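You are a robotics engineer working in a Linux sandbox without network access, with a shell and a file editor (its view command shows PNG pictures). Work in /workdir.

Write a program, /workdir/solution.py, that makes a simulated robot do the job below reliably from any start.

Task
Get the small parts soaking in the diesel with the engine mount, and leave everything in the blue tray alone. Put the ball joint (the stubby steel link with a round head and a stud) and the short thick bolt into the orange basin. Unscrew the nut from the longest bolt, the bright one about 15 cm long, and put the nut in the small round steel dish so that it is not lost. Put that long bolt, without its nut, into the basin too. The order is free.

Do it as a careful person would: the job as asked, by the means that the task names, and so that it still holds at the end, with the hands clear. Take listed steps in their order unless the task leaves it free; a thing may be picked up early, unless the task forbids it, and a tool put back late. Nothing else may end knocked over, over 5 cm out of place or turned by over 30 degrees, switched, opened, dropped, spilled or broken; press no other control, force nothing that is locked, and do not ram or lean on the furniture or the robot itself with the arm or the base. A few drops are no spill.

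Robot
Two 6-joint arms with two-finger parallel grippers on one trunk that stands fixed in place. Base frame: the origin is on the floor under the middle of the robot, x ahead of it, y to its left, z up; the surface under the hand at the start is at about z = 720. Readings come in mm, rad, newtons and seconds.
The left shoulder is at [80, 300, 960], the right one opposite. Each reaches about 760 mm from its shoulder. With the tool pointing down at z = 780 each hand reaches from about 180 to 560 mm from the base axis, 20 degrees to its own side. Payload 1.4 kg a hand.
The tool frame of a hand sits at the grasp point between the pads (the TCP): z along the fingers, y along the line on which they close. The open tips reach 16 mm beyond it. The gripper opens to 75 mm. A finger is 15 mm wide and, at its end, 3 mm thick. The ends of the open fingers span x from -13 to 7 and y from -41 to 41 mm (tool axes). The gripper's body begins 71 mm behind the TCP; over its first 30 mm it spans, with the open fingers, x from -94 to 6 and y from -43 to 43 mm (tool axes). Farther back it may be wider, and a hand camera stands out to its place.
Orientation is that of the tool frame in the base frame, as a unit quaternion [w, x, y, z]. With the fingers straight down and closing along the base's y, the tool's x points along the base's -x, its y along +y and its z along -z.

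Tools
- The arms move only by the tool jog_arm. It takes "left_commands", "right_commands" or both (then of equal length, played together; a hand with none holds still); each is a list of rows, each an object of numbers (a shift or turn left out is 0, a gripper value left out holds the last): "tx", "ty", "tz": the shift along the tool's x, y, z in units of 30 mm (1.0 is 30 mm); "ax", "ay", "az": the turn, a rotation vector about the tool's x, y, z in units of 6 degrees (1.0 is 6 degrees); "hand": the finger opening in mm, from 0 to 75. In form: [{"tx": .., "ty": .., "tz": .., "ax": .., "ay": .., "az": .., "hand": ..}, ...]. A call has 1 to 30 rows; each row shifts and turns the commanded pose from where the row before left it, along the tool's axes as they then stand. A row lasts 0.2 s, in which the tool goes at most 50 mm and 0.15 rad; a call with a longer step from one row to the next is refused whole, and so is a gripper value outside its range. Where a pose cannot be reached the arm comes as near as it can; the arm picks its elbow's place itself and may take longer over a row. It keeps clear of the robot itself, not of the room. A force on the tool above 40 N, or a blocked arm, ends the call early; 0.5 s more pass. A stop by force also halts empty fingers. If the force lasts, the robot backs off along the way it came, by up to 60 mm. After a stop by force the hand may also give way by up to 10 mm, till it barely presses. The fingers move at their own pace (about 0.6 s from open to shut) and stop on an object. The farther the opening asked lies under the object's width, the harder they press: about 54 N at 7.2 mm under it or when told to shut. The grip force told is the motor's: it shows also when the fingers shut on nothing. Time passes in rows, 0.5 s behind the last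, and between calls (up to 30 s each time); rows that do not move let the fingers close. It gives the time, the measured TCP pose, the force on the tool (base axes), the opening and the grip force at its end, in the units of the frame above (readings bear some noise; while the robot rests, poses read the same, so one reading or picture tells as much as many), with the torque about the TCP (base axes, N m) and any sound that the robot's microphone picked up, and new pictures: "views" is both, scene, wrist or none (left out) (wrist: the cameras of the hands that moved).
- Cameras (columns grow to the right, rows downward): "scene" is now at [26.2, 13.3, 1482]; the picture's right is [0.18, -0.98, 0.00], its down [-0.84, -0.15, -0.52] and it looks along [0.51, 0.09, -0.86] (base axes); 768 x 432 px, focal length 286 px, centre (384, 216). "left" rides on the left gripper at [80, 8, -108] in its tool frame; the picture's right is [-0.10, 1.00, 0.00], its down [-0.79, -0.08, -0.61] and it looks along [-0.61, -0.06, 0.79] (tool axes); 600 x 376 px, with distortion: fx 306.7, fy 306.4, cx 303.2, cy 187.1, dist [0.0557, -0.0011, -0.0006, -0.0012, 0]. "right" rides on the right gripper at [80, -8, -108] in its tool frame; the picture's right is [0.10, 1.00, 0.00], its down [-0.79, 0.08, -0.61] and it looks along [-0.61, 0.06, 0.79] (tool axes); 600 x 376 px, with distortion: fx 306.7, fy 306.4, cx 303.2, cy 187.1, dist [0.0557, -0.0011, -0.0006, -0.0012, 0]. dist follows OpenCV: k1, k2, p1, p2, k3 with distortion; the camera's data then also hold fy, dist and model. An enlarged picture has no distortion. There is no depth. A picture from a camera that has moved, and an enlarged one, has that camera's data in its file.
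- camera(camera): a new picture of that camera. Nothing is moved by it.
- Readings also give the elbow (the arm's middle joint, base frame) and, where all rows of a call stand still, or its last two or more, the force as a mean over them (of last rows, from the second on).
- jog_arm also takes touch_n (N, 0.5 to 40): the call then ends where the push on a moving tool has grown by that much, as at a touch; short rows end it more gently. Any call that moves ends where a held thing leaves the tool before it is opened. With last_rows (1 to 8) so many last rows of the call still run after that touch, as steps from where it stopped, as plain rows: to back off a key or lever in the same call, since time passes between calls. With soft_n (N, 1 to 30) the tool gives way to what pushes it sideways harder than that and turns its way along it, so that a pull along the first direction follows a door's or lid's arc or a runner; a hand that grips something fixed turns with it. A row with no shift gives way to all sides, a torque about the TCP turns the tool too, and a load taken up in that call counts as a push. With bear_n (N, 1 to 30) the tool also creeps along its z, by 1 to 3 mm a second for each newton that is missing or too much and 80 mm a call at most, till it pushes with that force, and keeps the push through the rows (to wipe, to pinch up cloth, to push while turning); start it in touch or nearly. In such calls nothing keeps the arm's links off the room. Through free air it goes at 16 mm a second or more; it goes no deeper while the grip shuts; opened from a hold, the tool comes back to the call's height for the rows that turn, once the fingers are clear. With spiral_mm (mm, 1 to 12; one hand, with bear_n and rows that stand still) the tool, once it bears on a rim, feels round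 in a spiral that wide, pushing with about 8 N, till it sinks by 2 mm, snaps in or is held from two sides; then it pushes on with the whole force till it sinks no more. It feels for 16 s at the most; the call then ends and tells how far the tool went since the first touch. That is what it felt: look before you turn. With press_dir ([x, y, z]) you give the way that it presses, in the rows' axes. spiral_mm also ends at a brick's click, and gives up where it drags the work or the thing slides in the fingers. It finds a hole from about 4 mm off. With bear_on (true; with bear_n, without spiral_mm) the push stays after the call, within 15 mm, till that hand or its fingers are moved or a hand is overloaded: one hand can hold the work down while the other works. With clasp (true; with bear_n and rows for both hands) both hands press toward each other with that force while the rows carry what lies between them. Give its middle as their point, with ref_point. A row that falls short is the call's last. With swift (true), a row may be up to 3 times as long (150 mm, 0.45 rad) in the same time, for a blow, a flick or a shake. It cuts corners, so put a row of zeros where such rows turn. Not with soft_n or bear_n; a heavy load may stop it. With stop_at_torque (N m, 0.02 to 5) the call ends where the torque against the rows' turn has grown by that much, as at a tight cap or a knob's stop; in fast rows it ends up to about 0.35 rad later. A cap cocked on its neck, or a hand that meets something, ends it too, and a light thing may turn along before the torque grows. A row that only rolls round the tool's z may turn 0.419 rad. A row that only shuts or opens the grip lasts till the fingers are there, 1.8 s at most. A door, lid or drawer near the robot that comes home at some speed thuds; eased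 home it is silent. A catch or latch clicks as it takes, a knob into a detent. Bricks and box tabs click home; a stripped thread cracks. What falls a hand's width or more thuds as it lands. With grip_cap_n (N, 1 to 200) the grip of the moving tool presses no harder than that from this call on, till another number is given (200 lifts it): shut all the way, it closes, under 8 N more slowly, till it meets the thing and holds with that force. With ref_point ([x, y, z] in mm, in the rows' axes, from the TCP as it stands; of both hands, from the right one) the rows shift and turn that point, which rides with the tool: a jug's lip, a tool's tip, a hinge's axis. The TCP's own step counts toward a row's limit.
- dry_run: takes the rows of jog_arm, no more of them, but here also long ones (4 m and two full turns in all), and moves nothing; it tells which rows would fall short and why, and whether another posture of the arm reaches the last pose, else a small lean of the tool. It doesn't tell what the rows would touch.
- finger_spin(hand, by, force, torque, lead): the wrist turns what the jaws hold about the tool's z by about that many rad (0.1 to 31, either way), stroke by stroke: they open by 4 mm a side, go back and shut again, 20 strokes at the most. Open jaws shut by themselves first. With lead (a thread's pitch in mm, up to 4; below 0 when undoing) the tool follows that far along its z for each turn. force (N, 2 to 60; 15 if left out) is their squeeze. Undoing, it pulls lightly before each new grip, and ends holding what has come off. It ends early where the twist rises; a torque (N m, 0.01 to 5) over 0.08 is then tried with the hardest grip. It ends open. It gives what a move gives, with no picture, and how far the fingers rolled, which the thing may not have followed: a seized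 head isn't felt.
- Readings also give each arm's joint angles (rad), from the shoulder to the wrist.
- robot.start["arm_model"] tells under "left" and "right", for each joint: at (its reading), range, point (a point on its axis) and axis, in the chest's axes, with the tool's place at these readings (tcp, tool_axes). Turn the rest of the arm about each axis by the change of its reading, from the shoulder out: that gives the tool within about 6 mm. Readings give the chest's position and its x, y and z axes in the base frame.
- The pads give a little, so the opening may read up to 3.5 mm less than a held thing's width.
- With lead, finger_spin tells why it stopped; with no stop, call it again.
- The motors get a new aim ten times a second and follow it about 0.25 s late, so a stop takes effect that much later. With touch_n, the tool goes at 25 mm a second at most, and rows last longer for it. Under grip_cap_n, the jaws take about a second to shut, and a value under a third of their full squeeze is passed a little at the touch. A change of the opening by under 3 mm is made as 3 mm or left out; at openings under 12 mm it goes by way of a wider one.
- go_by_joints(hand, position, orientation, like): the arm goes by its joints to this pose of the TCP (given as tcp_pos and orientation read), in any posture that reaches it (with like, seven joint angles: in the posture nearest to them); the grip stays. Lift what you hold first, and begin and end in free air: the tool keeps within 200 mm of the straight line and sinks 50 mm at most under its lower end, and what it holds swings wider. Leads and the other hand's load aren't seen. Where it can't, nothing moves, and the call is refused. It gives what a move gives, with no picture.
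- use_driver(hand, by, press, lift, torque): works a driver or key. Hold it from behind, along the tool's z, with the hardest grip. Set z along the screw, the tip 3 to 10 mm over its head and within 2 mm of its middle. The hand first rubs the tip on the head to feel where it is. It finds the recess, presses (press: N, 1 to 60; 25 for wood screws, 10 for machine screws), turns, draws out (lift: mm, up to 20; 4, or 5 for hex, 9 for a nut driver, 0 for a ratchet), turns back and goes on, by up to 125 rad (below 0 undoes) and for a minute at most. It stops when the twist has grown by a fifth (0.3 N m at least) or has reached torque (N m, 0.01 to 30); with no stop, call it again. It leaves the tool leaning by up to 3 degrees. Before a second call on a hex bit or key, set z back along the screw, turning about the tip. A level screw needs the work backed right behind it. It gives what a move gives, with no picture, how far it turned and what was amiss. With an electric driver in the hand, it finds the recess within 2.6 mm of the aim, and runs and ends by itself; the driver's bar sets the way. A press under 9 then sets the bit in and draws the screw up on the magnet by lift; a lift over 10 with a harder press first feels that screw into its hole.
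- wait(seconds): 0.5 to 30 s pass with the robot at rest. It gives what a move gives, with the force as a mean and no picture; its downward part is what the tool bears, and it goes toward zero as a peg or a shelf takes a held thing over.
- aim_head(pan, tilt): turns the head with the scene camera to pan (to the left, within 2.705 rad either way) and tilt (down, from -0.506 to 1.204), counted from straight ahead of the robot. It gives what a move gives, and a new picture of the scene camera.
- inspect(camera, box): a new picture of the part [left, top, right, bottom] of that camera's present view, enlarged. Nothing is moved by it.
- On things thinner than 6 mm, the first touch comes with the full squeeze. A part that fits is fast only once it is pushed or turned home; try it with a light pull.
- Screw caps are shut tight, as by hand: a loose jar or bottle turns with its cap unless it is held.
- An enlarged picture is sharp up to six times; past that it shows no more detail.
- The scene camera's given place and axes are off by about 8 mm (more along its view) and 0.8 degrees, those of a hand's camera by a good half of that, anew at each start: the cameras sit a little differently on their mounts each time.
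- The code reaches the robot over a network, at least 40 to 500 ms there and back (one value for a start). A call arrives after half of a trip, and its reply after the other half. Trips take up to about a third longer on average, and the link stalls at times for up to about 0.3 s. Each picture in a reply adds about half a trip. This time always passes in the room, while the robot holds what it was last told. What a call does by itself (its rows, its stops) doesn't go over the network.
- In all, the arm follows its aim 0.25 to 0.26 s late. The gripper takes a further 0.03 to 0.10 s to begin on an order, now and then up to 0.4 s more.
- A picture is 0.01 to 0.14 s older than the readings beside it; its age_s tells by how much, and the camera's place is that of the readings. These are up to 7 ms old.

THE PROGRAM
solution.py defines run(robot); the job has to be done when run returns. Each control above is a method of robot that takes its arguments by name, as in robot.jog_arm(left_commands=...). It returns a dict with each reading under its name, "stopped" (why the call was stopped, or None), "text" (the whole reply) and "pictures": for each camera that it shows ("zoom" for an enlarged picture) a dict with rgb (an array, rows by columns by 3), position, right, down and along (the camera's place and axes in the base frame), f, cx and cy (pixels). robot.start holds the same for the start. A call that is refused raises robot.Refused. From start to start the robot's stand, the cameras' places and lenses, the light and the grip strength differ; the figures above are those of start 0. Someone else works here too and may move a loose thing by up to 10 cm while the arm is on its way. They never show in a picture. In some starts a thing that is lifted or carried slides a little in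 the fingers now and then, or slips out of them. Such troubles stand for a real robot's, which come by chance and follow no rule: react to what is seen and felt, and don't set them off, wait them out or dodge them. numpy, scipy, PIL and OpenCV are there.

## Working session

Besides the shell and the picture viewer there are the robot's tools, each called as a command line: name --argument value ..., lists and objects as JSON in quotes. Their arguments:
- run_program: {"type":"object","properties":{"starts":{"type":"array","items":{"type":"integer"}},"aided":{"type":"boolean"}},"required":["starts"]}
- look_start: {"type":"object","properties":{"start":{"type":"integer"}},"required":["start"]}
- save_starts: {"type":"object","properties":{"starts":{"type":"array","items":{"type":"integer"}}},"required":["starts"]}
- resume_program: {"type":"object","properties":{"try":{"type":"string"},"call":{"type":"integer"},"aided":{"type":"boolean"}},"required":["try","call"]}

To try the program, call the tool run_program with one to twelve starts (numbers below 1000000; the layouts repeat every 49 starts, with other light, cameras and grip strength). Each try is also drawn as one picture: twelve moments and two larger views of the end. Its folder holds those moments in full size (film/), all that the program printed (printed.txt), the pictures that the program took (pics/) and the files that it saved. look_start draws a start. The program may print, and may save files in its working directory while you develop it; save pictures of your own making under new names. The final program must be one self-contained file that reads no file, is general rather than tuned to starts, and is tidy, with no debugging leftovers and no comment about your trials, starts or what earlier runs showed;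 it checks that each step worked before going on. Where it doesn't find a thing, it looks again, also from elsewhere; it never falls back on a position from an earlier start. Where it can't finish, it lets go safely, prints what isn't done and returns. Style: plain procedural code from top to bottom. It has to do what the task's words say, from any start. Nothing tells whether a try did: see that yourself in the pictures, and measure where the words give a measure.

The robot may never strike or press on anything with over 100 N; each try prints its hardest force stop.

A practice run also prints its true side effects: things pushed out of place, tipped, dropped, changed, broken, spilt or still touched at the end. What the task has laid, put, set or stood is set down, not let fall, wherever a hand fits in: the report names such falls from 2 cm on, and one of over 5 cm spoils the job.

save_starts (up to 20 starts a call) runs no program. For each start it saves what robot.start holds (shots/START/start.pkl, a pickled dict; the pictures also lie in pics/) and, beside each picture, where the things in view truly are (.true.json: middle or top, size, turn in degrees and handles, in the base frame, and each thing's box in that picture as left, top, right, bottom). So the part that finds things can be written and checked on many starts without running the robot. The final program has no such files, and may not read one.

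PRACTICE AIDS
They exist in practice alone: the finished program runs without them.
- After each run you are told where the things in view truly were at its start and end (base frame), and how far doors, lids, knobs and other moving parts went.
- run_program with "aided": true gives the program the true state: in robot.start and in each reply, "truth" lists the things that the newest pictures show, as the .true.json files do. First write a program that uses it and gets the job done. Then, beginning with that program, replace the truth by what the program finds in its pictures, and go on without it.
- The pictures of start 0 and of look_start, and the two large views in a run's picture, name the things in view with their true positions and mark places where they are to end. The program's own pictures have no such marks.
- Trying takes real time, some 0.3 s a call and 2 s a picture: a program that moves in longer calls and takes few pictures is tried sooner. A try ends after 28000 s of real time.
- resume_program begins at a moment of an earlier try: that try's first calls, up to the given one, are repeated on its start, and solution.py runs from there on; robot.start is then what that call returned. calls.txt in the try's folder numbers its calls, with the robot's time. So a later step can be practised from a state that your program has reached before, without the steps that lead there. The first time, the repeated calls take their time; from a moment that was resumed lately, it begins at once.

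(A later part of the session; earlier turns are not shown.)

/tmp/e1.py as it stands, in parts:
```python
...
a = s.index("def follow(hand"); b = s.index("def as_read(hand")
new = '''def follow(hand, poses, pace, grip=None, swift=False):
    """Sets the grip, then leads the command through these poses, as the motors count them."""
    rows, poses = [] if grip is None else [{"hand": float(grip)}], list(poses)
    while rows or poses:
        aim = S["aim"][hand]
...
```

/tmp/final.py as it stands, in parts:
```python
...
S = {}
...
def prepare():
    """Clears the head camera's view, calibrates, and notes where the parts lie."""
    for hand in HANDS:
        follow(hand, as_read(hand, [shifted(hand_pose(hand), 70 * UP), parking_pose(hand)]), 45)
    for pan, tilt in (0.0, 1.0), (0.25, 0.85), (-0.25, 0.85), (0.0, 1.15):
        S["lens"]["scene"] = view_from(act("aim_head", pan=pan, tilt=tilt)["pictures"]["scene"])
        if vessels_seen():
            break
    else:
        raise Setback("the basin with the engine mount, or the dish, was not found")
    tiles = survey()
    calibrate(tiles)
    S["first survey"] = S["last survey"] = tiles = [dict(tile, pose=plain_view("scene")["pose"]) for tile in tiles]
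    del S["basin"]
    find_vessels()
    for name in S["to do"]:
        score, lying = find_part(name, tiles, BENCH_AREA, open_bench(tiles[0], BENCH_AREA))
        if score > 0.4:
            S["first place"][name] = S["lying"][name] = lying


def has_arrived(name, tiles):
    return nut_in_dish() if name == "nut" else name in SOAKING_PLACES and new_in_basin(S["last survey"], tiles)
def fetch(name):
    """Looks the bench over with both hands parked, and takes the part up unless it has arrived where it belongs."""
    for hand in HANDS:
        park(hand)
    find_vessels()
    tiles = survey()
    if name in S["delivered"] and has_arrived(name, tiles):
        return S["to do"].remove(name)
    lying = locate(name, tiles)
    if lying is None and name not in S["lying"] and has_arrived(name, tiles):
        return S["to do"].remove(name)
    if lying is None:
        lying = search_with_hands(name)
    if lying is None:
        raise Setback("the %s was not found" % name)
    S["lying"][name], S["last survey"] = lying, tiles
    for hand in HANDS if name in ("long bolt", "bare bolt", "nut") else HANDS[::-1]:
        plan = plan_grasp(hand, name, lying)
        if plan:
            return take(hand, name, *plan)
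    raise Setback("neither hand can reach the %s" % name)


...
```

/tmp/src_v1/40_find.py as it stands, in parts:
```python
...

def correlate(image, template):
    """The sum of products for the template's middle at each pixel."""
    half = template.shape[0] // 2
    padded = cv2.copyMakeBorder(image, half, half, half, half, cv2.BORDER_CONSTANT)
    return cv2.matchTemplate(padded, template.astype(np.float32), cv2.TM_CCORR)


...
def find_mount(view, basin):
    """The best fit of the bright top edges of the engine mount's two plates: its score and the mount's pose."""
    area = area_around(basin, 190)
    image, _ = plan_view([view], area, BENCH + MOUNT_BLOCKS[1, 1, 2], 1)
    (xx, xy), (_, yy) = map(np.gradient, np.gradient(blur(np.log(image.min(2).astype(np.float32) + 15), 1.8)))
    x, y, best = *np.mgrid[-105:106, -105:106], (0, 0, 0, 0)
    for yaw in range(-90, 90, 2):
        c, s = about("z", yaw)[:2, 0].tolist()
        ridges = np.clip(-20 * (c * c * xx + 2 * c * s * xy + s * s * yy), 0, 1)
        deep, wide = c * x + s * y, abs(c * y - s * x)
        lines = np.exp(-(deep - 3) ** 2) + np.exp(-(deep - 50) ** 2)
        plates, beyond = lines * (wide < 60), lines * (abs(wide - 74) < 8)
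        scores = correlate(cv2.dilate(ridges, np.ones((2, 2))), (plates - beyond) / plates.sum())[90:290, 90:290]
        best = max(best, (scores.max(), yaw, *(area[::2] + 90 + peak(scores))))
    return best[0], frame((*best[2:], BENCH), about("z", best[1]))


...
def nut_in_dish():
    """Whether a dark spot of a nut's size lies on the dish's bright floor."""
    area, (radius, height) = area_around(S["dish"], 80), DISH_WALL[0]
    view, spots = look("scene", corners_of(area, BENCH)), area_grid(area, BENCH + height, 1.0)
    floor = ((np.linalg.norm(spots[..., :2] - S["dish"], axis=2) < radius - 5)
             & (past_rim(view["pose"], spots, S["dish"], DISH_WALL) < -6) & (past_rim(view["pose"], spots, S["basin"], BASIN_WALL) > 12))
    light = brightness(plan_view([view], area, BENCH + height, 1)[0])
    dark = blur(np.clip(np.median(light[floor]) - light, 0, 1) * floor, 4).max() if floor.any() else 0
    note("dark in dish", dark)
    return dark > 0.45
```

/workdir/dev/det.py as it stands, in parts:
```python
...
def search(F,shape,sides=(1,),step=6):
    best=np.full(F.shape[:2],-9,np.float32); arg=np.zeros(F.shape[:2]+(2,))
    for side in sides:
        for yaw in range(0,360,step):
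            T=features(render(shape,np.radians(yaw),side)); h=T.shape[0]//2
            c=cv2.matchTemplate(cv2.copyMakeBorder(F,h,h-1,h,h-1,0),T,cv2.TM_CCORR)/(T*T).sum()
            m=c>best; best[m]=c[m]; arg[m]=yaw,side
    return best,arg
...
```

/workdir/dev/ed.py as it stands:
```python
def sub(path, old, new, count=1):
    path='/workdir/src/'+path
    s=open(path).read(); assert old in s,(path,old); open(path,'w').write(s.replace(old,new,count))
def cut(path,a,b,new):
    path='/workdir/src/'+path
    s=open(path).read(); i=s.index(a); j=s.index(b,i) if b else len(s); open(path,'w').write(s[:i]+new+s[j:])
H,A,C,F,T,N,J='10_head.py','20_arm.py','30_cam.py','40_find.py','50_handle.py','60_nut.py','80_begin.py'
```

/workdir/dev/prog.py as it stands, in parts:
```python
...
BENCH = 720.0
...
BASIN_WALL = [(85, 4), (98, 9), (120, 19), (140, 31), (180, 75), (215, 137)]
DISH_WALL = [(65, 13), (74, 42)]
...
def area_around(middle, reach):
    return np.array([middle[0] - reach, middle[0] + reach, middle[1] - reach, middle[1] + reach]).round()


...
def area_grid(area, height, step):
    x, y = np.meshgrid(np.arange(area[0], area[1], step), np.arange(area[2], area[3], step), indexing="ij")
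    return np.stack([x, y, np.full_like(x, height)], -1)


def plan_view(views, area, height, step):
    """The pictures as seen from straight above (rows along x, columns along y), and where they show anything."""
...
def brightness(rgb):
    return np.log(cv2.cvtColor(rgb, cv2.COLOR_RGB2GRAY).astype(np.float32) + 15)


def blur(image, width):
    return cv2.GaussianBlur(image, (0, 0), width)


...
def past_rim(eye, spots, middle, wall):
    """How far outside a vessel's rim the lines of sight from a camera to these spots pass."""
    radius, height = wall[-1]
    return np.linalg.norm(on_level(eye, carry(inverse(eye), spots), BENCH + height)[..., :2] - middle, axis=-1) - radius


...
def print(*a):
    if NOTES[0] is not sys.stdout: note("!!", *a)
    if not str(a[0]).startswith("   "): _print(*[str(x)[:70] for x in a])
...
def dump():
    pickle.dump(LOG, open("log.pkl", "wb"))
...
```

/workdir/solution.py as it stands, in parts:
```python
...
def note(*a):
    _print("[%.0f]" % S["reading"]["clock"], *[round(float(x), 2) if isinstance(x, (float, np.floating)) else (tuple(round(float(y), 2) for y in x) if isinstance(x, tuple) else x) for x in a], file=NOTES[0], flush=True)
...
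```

```bash
cd /workdir; for s in 60 61 62 63 64 65; do echo == $s; sed -n '/DROP/,$p' runs/034_start$s/notes.txt | grep -v "basin \[\|mount \|dish scene\|checkpoint\|truth longest\|bare bolt score\|release right\|above grasp\|at grasp\|test drop\|at release\|real " | cut -c1-170 | awk '!(/was not found|new in basin 0/ && c++>1)' | head -40; done
```

```text
== 60
[549] DROP at 0.5 [529.04 280.29 980.4 ] [ 0.35 -0.06 -0.94] right [442.76 235.41 864.65]
[549] !!    SOUND ['heard: thud']
[554] !! the nut has slipped from the left hand
[591] dark in dish 0.63
[591] new in basin 5292
[591] !! []
== 61
[650] DROP at 0.5 [471.12 254.6  945.18] [ 0.32 -0.06 -0.95] right [391.43 184.54 861.  ]
[650]    truth bolt nut [392.0, 212.0, 731.0] 25.0
[650] !!    SOUND ['heard: thud']
[652]    truth bolt nut [372.0, 225.0, 724.0] 173.0
[656] !! the nut has slipped from the left hand
[698] nut score 0.79 at [371. 224. 725.] yaw 60.0 roll 0 next 0.79
[698] grasp left nut merit 16.0 gap 16 z [ 0. -0. -1.] y [ 0.87 -0.5   0.  ] grip [-0.  0. 12.]
[715] nut score 0.73 at [371. 224. 725.] yaw 50.0 roll 0 next 0
[724] gripped nut 16.2 [-0.79  0.43 -0.23] [0.5, 0.2, 2.6]
[724]    truth bolt nut [366.0, 226.0, 742.0] 179.0
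[726] release left nut gap 15 middle [603.16 221.15 740.02] top 742.25 axis [-0.93  0.13 -0.34] z [ 0.34 -0.05 -0.94] away [-0.34  0.05  0.94]
[726]    truth bolt nut [564.0, 226.0, 824.0] -72.0
[737]    truth bolt nut [572.0, 225.0, 823.0] -72.0
[738] dish left [620 220] 0.6
[738]    truth bolt nut [597.0, 221.0, 751.0] -71.0
[741]    truth bolt nut [601.0, 221.0, 750.0] -71.0
[742]    truth bolt nut [605.0, 220.0, 741.0] -71.0
[744]    truth bolt nut [604.0, 220.0, 738.0] -69.0
[753] dark in dish 0.84
[753] new in basin 0
[753] new in basin 0
[991] !! ['bare bolt']
== 62
[605] DROP at 0.15 [ 433.17  303.03 1028.1 ] [ 0.14 -0.1  -0.98] right [444.3  286.32 857.08]
[605] !!    SOUND ['heard: thud, thud']
[610] !! the nut has slipped from the left hand
[651] dark in dish 0.45
[651] new in basin 5095
[651] !! []
== 63
[624] DROP at 0.5 [479.68 265.72 951.47] [ 0.21 -0.09 -0.97] right [387.55 231.05 838.66]
[624]    truth bolt nut [497.0, 246.0, 730.0] 95.0
[624] !!    SOUND ['heard: thud, thud']
[626]    truth bolt nut [497.0, 248.0, 724.0] 97.0
[629] !! the nut has slipped from the left hand
[629] !!    STOPPED jog_arm stopped in row 2 (right hand): the arm was blocked; the commanded pose is now the measured one
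[667] nut score 0.78 at [497. 247. 725.] yaw 150.0 roll 0 next 0.78
[667] grasp left nut merit 12.4 gap 16 z [ 0.41  0.   -0.91] y [-0.  1.  0.] grip [ 4.47  0.   13.06]
[680] nut score 0.59 at [496. 248. 725.] yaw 140.0 roll 0 next 0
[686]    truth bolt nut [497.0, 246.0, 724.0] 98.0
[687] gripped nut 18.2 [-2.12  0.19  0.61] [-3.3, -0.7, 1.2]
[687]    truth bolt nut [491.0, 247.0, 741.0] 98.0
[689] release left nut gap 15 middle [620.  270.  737.8] top 737.8 axis [-1.    0.05 -0.  ] z [ 0.41 -0.02 -0.91] away [-0.41  0.02  0.91]
[689]    truth bolt nut [584.0, 274.0, 820.0] 96.0
[694] dish left [620 270] 0.65
[694]    truth bolt nut [617.0, 272.0, 750.0] 96.0
[697]    truth bolt nut [615.0, 271.0, 746.0] 95.0
[698]    truth bolt nut [610.0, 271.0, 740.0] 95.0
[700]    truth bolt nut [612.0, 271.0, 744.0] 95.0
[702]    truth bolt nut [623.0, 270.0, 751.0] 95.0
[703]    truth bolt nut [618.0, 271.0, 738.0] 95.0
[711] dark in dish 0.88
[711] new in basin 0
[711] new in basin 0
[929] !! ['bare bolt']
== 64
[583] DROP at 0 [ 466.56  243.27 1012.63] [ 0.16 -0.05 -0.98] right [494.39 238.17 869.69]
[583] !!    SOUND ['heard: thud, thud']
[588] !!    SOUND ['heard: thud']
[592] !! the nut has slipped from the left hand
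[634] dark in dish 0.68
[634] new in basin 4575
[634] !! []
== 65
[547] DROP at 0.15 [ 423.4   203.67 1022.56] [ 0.12 -0.1  -0.99] right [441.15 184.67 852.  ]
[547]    truth bolt nut [552.0, 515.0, 747.0] 58.0
[547] !!    SOUND ['heard: thud, thud']
[548]    truth bolt nut [596.0, 555.0, 728.0] 104.0
[551] !! the nut has slipped from the left hand
[590] nut score 0.45 at [593. 550. 725.] yaw 350.0 roll 0 next 0.45
[590] grasp left nut merit 12.4 gap 16 z [ 0.38  0.14 -0.91] y [-0.34  0.94  0.  ] grip [-4.47 -0.   13.06]
[601] nut score 0.45 at [690. 493. 725.] yaw 0.0 roll 0 next 0
[601] !! the nut is not where it was
[606] nut score 0.45 at [592. 550. 725.] yaw 350.0 roll 0 next 0.45
[606] grasp left nut merit 12.4 gap 16 z [ 0.38  0.14 -0.91] y [-0.34  0.94  0.  ] grip [-4.47 -0.   13.06]
[626]    truth bolt nut [598.0, 550.0, 729.0] 108.0
[627] gripped nut 18.5 [-0.8  -0.25 -2.45] [-7.4, -3.3, 1.3]
[627]    truth bolt nut [587.0, 545.0, 735.0] 108.0
[628] release left nut gap 15 middle [669.   221.   738.93] top 740.06 axis [ 0.87 -0.45  0.17] z [ 0.5  -0.26 -0.83] away [-0.5   0.26  0.83]
[628]    truth bolt nut [631.0, 243.0, 821.0] 62.0
[633]    truth bolt nut [628.0, 243.0, 813.0] 62.0
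[635] dish left [670 218] 0.55
[635]    truth bolt nut [669.0, 221.0, 754.0] 60.0
[638]    truth bolt nut [669.0, 222.0, 752.0] 61.0
[639]    truth bolt nut [674.0, 220.0, 744.0] 61.0
[640]    truth bolt nut [676.0, 220.0, 742.0] 62.0
[647] new in basin 0
[647] new in basin 0
[705] dark in dish 0.87
[849] !! ['bare bolt']
```

```bash
cd /workdir; cat > dev/d1.py <<'EOF'
import pickle, cv2, numpy as np, sys
tiles=[]
for r in sys.argv[1:]:
    L=pickle.load(open('/workdir/runs/%s/log.pkl'%r,'rb'))
    v=[l for l in L if l['tag']=='nut_in_dish'][-1]
    im=cv2.imdecode(v['rgb'],1)[:,:,::-1]
    im=cv2.resize(im,(640,360)).copy(); cv2.putText(im,r,(5,20),0,0.6,(0,255,0),2); tiles.append(im)
while len(tiles)%2: tiles.append(np.zeros_like(tiles[0]))
cv2.imwrite('/tmp/d.png',np.vstack([np.hstack(tiles[i:i+2]) for i in range(0,len(tiles),2)]))
EOF
python3 dev/d1.py 034_start6{0,1,2,3,4,5}
```

```text
(no output)
```

View /tmp/d.png

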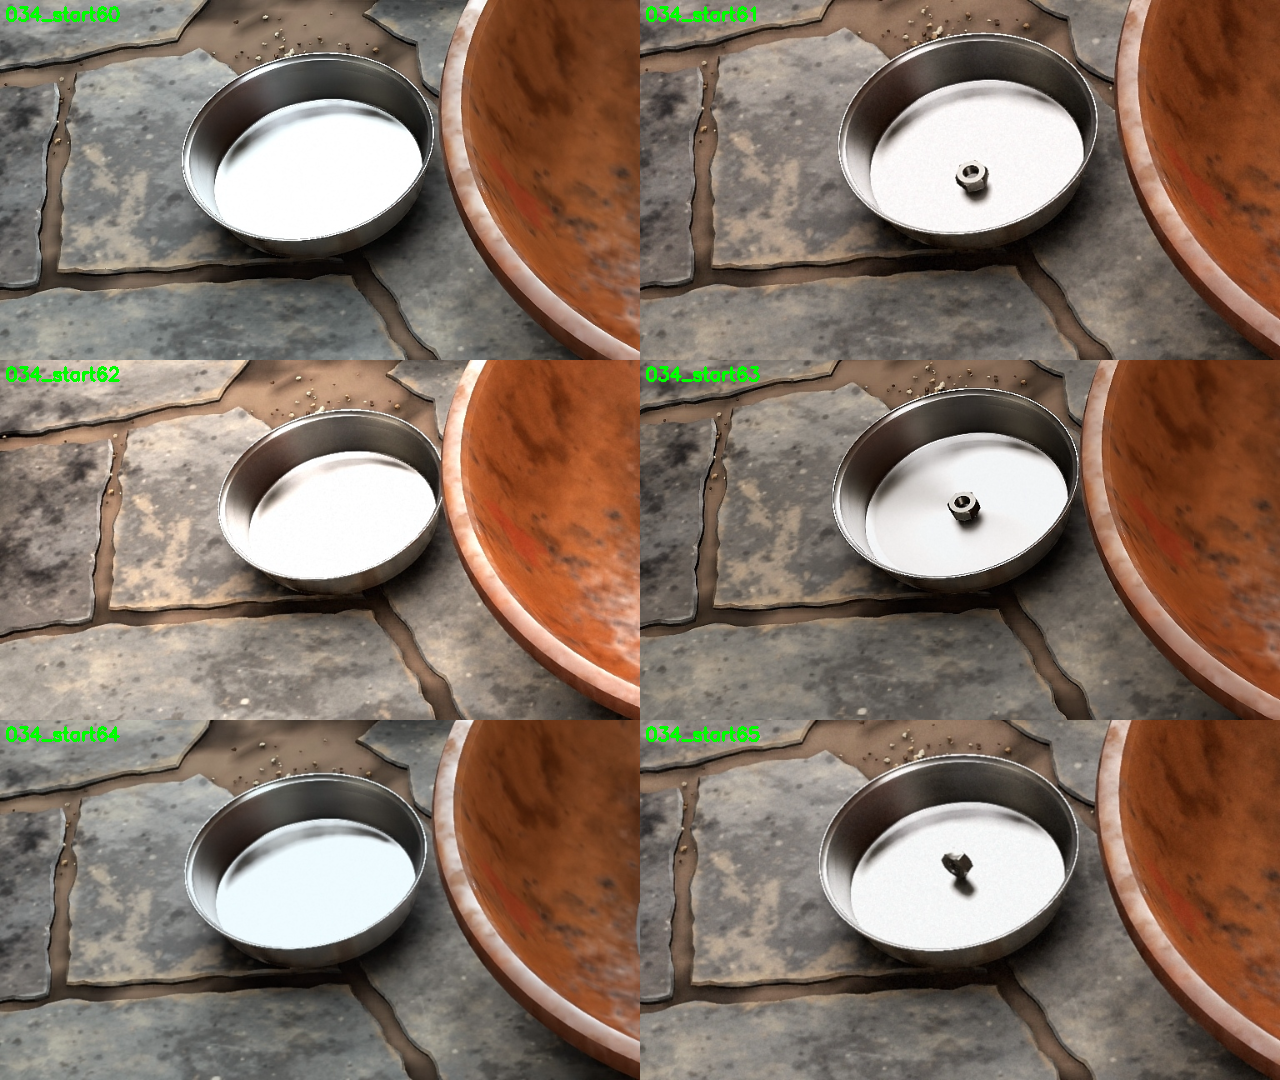

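```bash
cd /workdir; ls runs/034_start60/film; cat > /tmp/v.py <<'EOF'
import sys; sys.path.insert(0,'/workdir/dev')
import pickle, cv2, numpy as np
rows=[]
for s in (60,62):
    L=pickle.load(open('/workdir/runs/034_start%d/log.pkl'%s,'rb'))
    sv=[l for l in L if l['tag'] in ('survey','<listcomp>')][-6:]
    pl=[l for l in L if l['tag']=='find_basin'][-2]
    ims=[cv2.resize(cv2.imdecode(v['rgb'],1)[:,:,::-1],(768,432)) for v in (pl,sv[1],sv[4],sv[2])]
    rows+= [np.hstack(ims[:2]),np.hstack(ims[2:])]
cv2.imwrite('/tmp/d.png',np.vstack(rows))
EOF
python3 /tmp/v.py
```

```text
00_0s.png
01_13s.png
02_55s.png
03_79s.png
04_138s.png
05_176s.png
06_241s.png
07_299s.png
08_369s.png
09_458s.png
10_560s.png
11_595s.png
```

View /tmp/d.png

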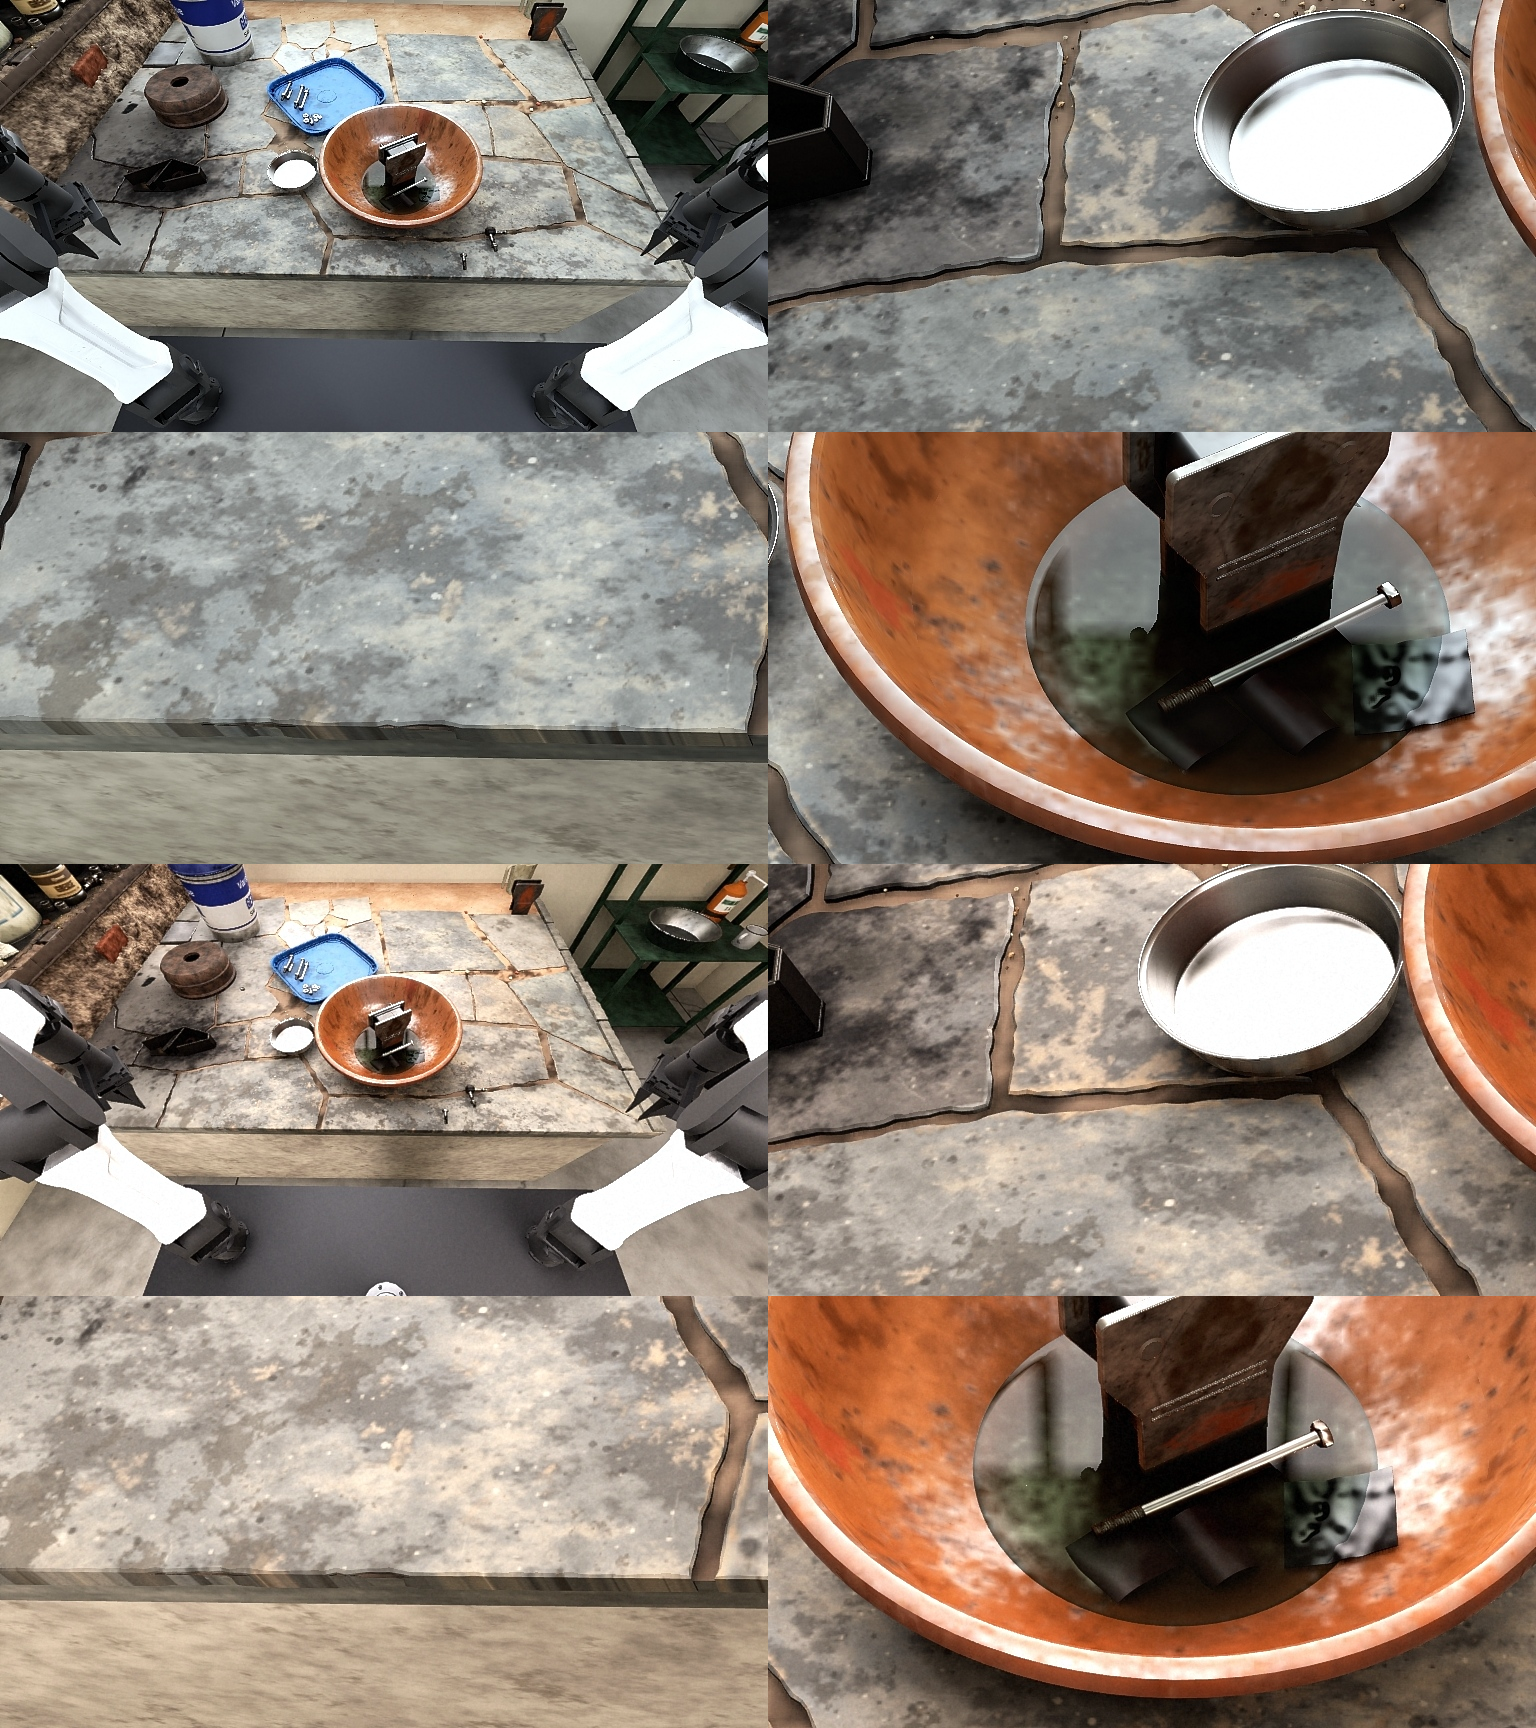

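```bash
cd /workdir; cat > dev/d2.py <<'EOF'
import sys, glob, pickle, re; sys.path.insert(0,'/workdir/dev')
import prog; from prog import *
out=[]
for d in sorted(glob.glob('/workdir/runs/0[23]*')):
    try: L=pickle.load(open(d+'/log.pkl','rb')); notes=open(d+'/notes.txt').read()
    except Exception: continue
    un=lambda l: dict(l, rgb=cv2.imdecode(l["rgb"], 1), free=cv2.imdecode(l["free"], 0))
    dishes=[(float(t),np.array([float(x),float(y)])) for t,x,y,s in re.findall(r'\[(\d+)\] dish scene \[ *(-?[\d.]+) +(-?[\d.]+) *\] ([\d.]+)',notes) if float(s)>0.25]
    basins=[(float(t),np.array([float(x),float(y)])) for t,x,y in re.findall(r'\[(\d+)\] basin \[ *(-?[\d.]+) +(-?[\d.]+) *\]',notes)]
    if not dishes or not basins: continue
    pos=[l for l in L if l['tag']=='nut_in_dish'][-1:]
    neg=[l for l in L if l['tag']=='find_dish' and l['camera']=='scene'][1:2]
    for kind,ls in (('pos',pos),('neg',neg)):
        for l in ls:
            if kind=='neg' and 'ball joint score' not in notes: continue
            dish=min(dishes,key=lambda a:abs(a[0]-l['clock']))[1]; basin=min(basins,key=lambda a:abs(a[0]-l['clock']))[1]
            if kind=='neg' and not re.search(r'^\[\d{1,2}\]',notes): continue
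            if d[-11:] in ('034_start60','034_start62','034_start64'): kind='neg'
            view=un(l); area=area_around(dish,80); radius,height=DISH_WALL[0]
            spots=area_grid(area,BENCH+height,1.0)
            floor=((np.linalg.norm(spots[...,:2]-dish,axis=2)<radius-5)&(past_rim(view["pose"],spots,dish,DISH_WALL)<-6)&(past_rim(view["pose"],spots,basin,BASIN_WALL)>12))
            out.append((kind,d[-12:],plan_view([view],area,BENCH+height,1)[0],floor))
pickle.dump(out,open('/tmp/dish.pkl','wb')); print(Counter(o[0] for o in out))
EOF
python3 dev/d2.py; cat > dev/d3.py <<'EOF'
import sys, pickle; sys.path.insert(0,'/workdir/dev')
import prog; from prog import *
D=pickle.load(open('/tmp/dish.pkl','rb'))
def dark(im,floor):
    light=brightness(im); return np.clip(np.median(light[floor])-light,0,1)*floor
def old(im,floor): return blur(dark(im,floor),4).max()
def hess(s):
    def f(im,floor):
        (xx,xy),(_,yy)=map(np.gradient,np.gradient(blur(dark(im,floor),s)))
        return (-(xx+yy)/2-np.hypot((xx-yy)/2,xy)).max()*s*s
    return f
def opening_(s,k):
    return lambda im,floor: cv2.erode(blur(dark(im,floor),s),cv2.getStructuringElement(cv2.MORPH_ELLIPSE,(k,k))).max()
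for name,f in [('old',old),('h5',hess(5)),('h6',hess(6)),('h7',hess(7)),('o2 13',opening_(2,13)),('o3 13',opening_(3,13)),('o3 15',opening_(3,15))]:
    r={k:sorted((round(float(f(im,fl)),3),n) for kk,n,im,fl in D if kk==k) for k in ('pos','neg')}
    print(name,'pos',r['pos'][:3],'med',r['pos'][len(r['pos'])//2][0],'neg',r['neg'][-3:])
ims=[np.where(fl[...,None],im,im//2)[::-1,::-1] for k,n,im,fl in D if k=='pos'][:40]+[np.where(fl[...,None],im,im//2)[::-1,::-1] for k,n,im,fl in D if k=='neg'][-10:]
while len(ims)%10: ims.append(ims[0]*0)
cv2.imwrite('/tmp/d.png',np.vstack([np.hstack(ims[i:i+10]) for i in range(0,len(ims),10)])[:,:,::-1])
EOF
python3 dev/d3.py
```

```text
Counter({'neg': 73, 'pos': 33})
old pos [(0.719, '/024_start27'), (0.756, '/026_start33'), (0.765, '/024_start med 0.845 neg [(0.456, '/034_start63'), (0.63, '/034_start60'), (0.683, '/034_start6
h5 pos [(0.194, 's/020_start9'), (0.198, '/024_start27'), (0.205, '/020_start med 0.233 neg [(0.082, '/034_start60'), (0.09, '/034_start62'), (0.105, '/034_start6
h6 pos [(0.187, '/024_start27'), (0.203, 's/020_start9'), (0.206, '/026_start med 0.232 neg [(0.093, '/034_start60'), (0.094, '/034_start62'), (0.113, '/034_start
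h7 pos [(0.173, '/024_start27'), (0.193, '/026_start35'), (0.196, 's/020_star med 0.216 neg [(0.094, '/034_start62'), (0.099, '/034_start60'), (0.116, '/034_start
o2 13 pos [(0.433, '/024_start27'), (0.447, '/024_start22'), (0.449, '/024_start med 0.595 neg [(0.212, '/034_start60'), (0.212, '/034_start63'), (0.296, '/034_start
o3 13 pos [(0.429, '/024_start27'), (0.463, '/024_start25'), (0.466, '/026_start med 0.562 neg [(0.238, '/034_start63'), (0.256, '/034_start60'), (0.322, '/034_start
o3 15 pos [(0.359, '/026_start33'), (0.363, '/024_start27'), (0.37, '/024_start2 med 0.457 neg [(0.18, '032_start177'), (0.193, '/034_start63'), (0.224, '/034_start6
```

View /tmp/d.png

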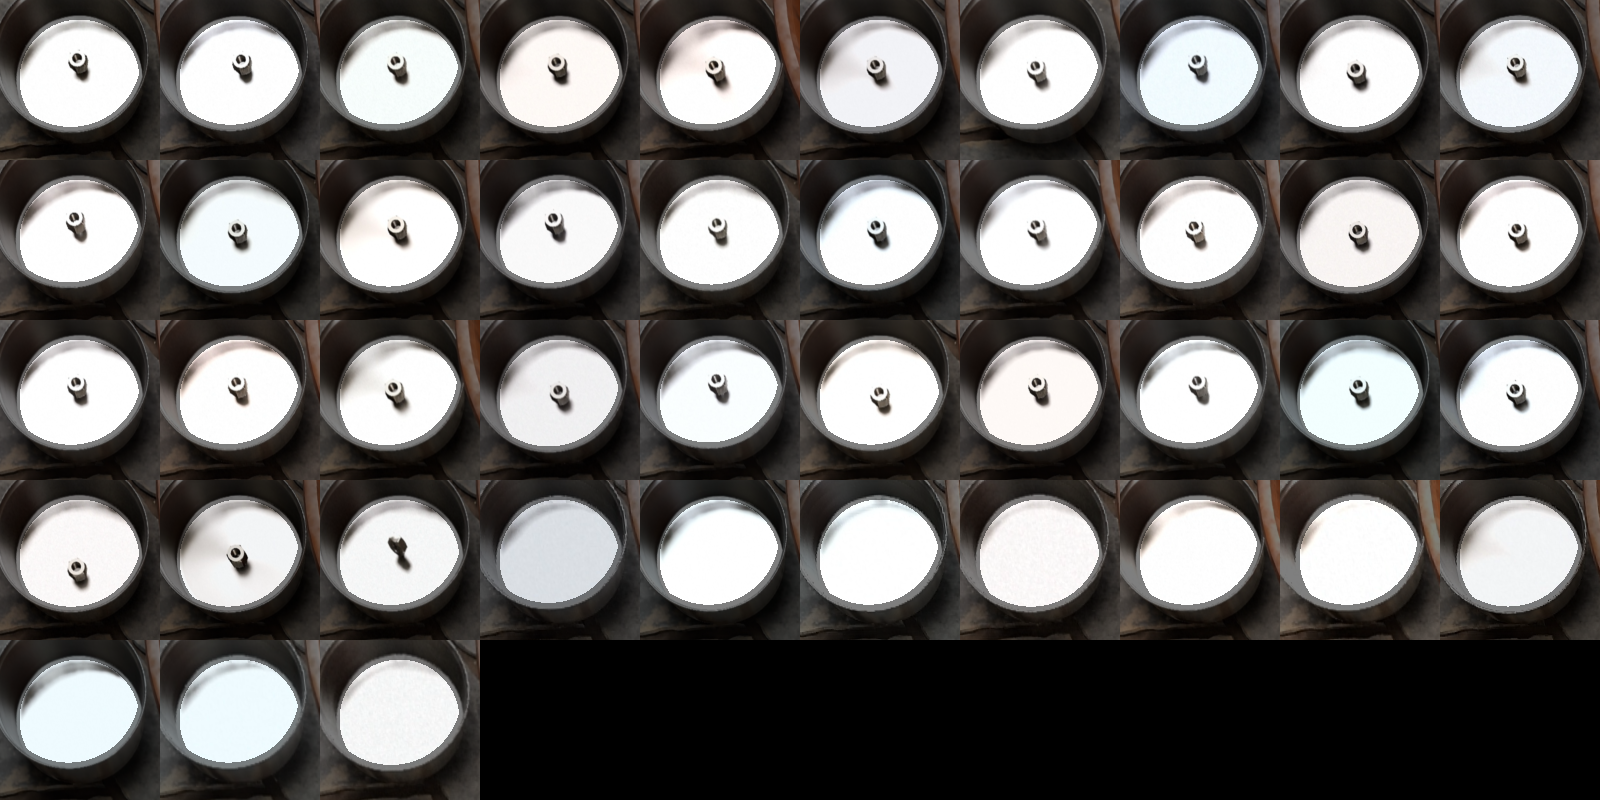

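```bash
cd /workdir; cat > /tmp/e.py <<'EOF'
import sys; sys.path.insert(0,'/workdir/dev')
from ed import *
cut(F,'''    light = brightness(plan_view([view], area, BENCH + height, 1)[0])
    dark =''',None,'''    if not floor.any():
        return False
    light = brightness(plan_view([view], area, BENCH + height, 1)[0])
    xx, xy, yy = curvatures(blur(np.clip(np.median(light[floor]) - light, 0, 1) * floor, 5))
    note("spot in dish", 1000 * (-(xx + yy) / 2 - np.hypot((xx - yy) / 2, xy)).max())
    return (-(xx + yy) / 2 - np.hypot((xx - yy) / 2, xy)).max() > 0.006


''')
sub(F,'''"""Whether a dark spot of a nut's size lies on the dish's bright floor."""''','''"""Whether a round dark spot of a nut's size lies on the dish's bright floor; the wall's reflection is a streak."""''')
sub(F,'''    (xx, xy), (_, yy) = map(np.gradient, np.gradient(blur(np.log(image.min(2).astype(np.float32) + 15), 1.8)))
''','''    xx, xy, yy = curvatures(blur(np.log(image.min(2).astype(np.float32) + 15), 1.8))
''')
sub(F,'''def correlate(image, template):''','''def curvatures(image):
    (xx, xy), (_, yy) = map(np.gradient, np.gradient(image))
    return xx, xy, yy


def correlate(image, template):''')
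sub(J,'''    S["lying"][name], S["last survey"] = lying, tiles
''','''    S["lying"][name] = lying
    if name != "nut":
        S["last survey"] = tiles
''')
EOF
python3 /tmp/e.py; tail -22 src/40_find.py; python3 dev/final.py; cp solution.py dev/final_v2.py; rm -rf /tmp/src_v2; cp -r src /tmp/src_v2; python3 -m pyflakes solution.py 2>&1 | head
```

```text
def new_in_basin(before, after):
    area = area_around(S["basin"], BASIN_WALL[3][0])
    inside = np.linalg.norm(area_grid(area, BENCH, 1.0)[..., :2] - S["basin"], axis=2) < BASIN_WALL[3][0]
    count = (blur(np.abs(darkening(before, after, area)), 2.5)[inside] > 0.25).sum()
    note("new in basin", count)
    return count > 150


def nut_in_dish():
    """Whether a round dark spot of a nut's size lies on the dish's bright floor; the wall's reflection is a streak."""
    area, (radius, height) = area_around(S["dish"], 80), DISH_WALL[0]
    view, spots = look("scene", corners_of(area, BENCH)), area_grid(area, BENCH + height, 1.0)
    floor = ((np.linalg.norm(spots[..., :2] - S["dish"], axis=2) < radius - 5)
             & (past_rim(view["pose"], spots, S["dish"], DISH_WALL) < -6) & (past_rim(view["pose"], spots, S["basin"], BASIN_WALL) > 12))
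    if not floor.any():
        return False
    light = brightness(plan_view([view], area, BENCH + height, 1)[0])
    xx, xy, yy = curvatures(blur(np.clip(np.median(light[floor]) - light, 0, 1) * floor, 5))
    note("spot in dish", 1000 * (-(xx + yy) / 2 - np.hypot((xx - yy) / 2, xy)).max())
    return (-(xx + yy) / 2 - np.hypot((xx - yy) / 2, xy)).max() > 0.006


1380 lines; dropped 29
python3.13: No module named pyflakes
```

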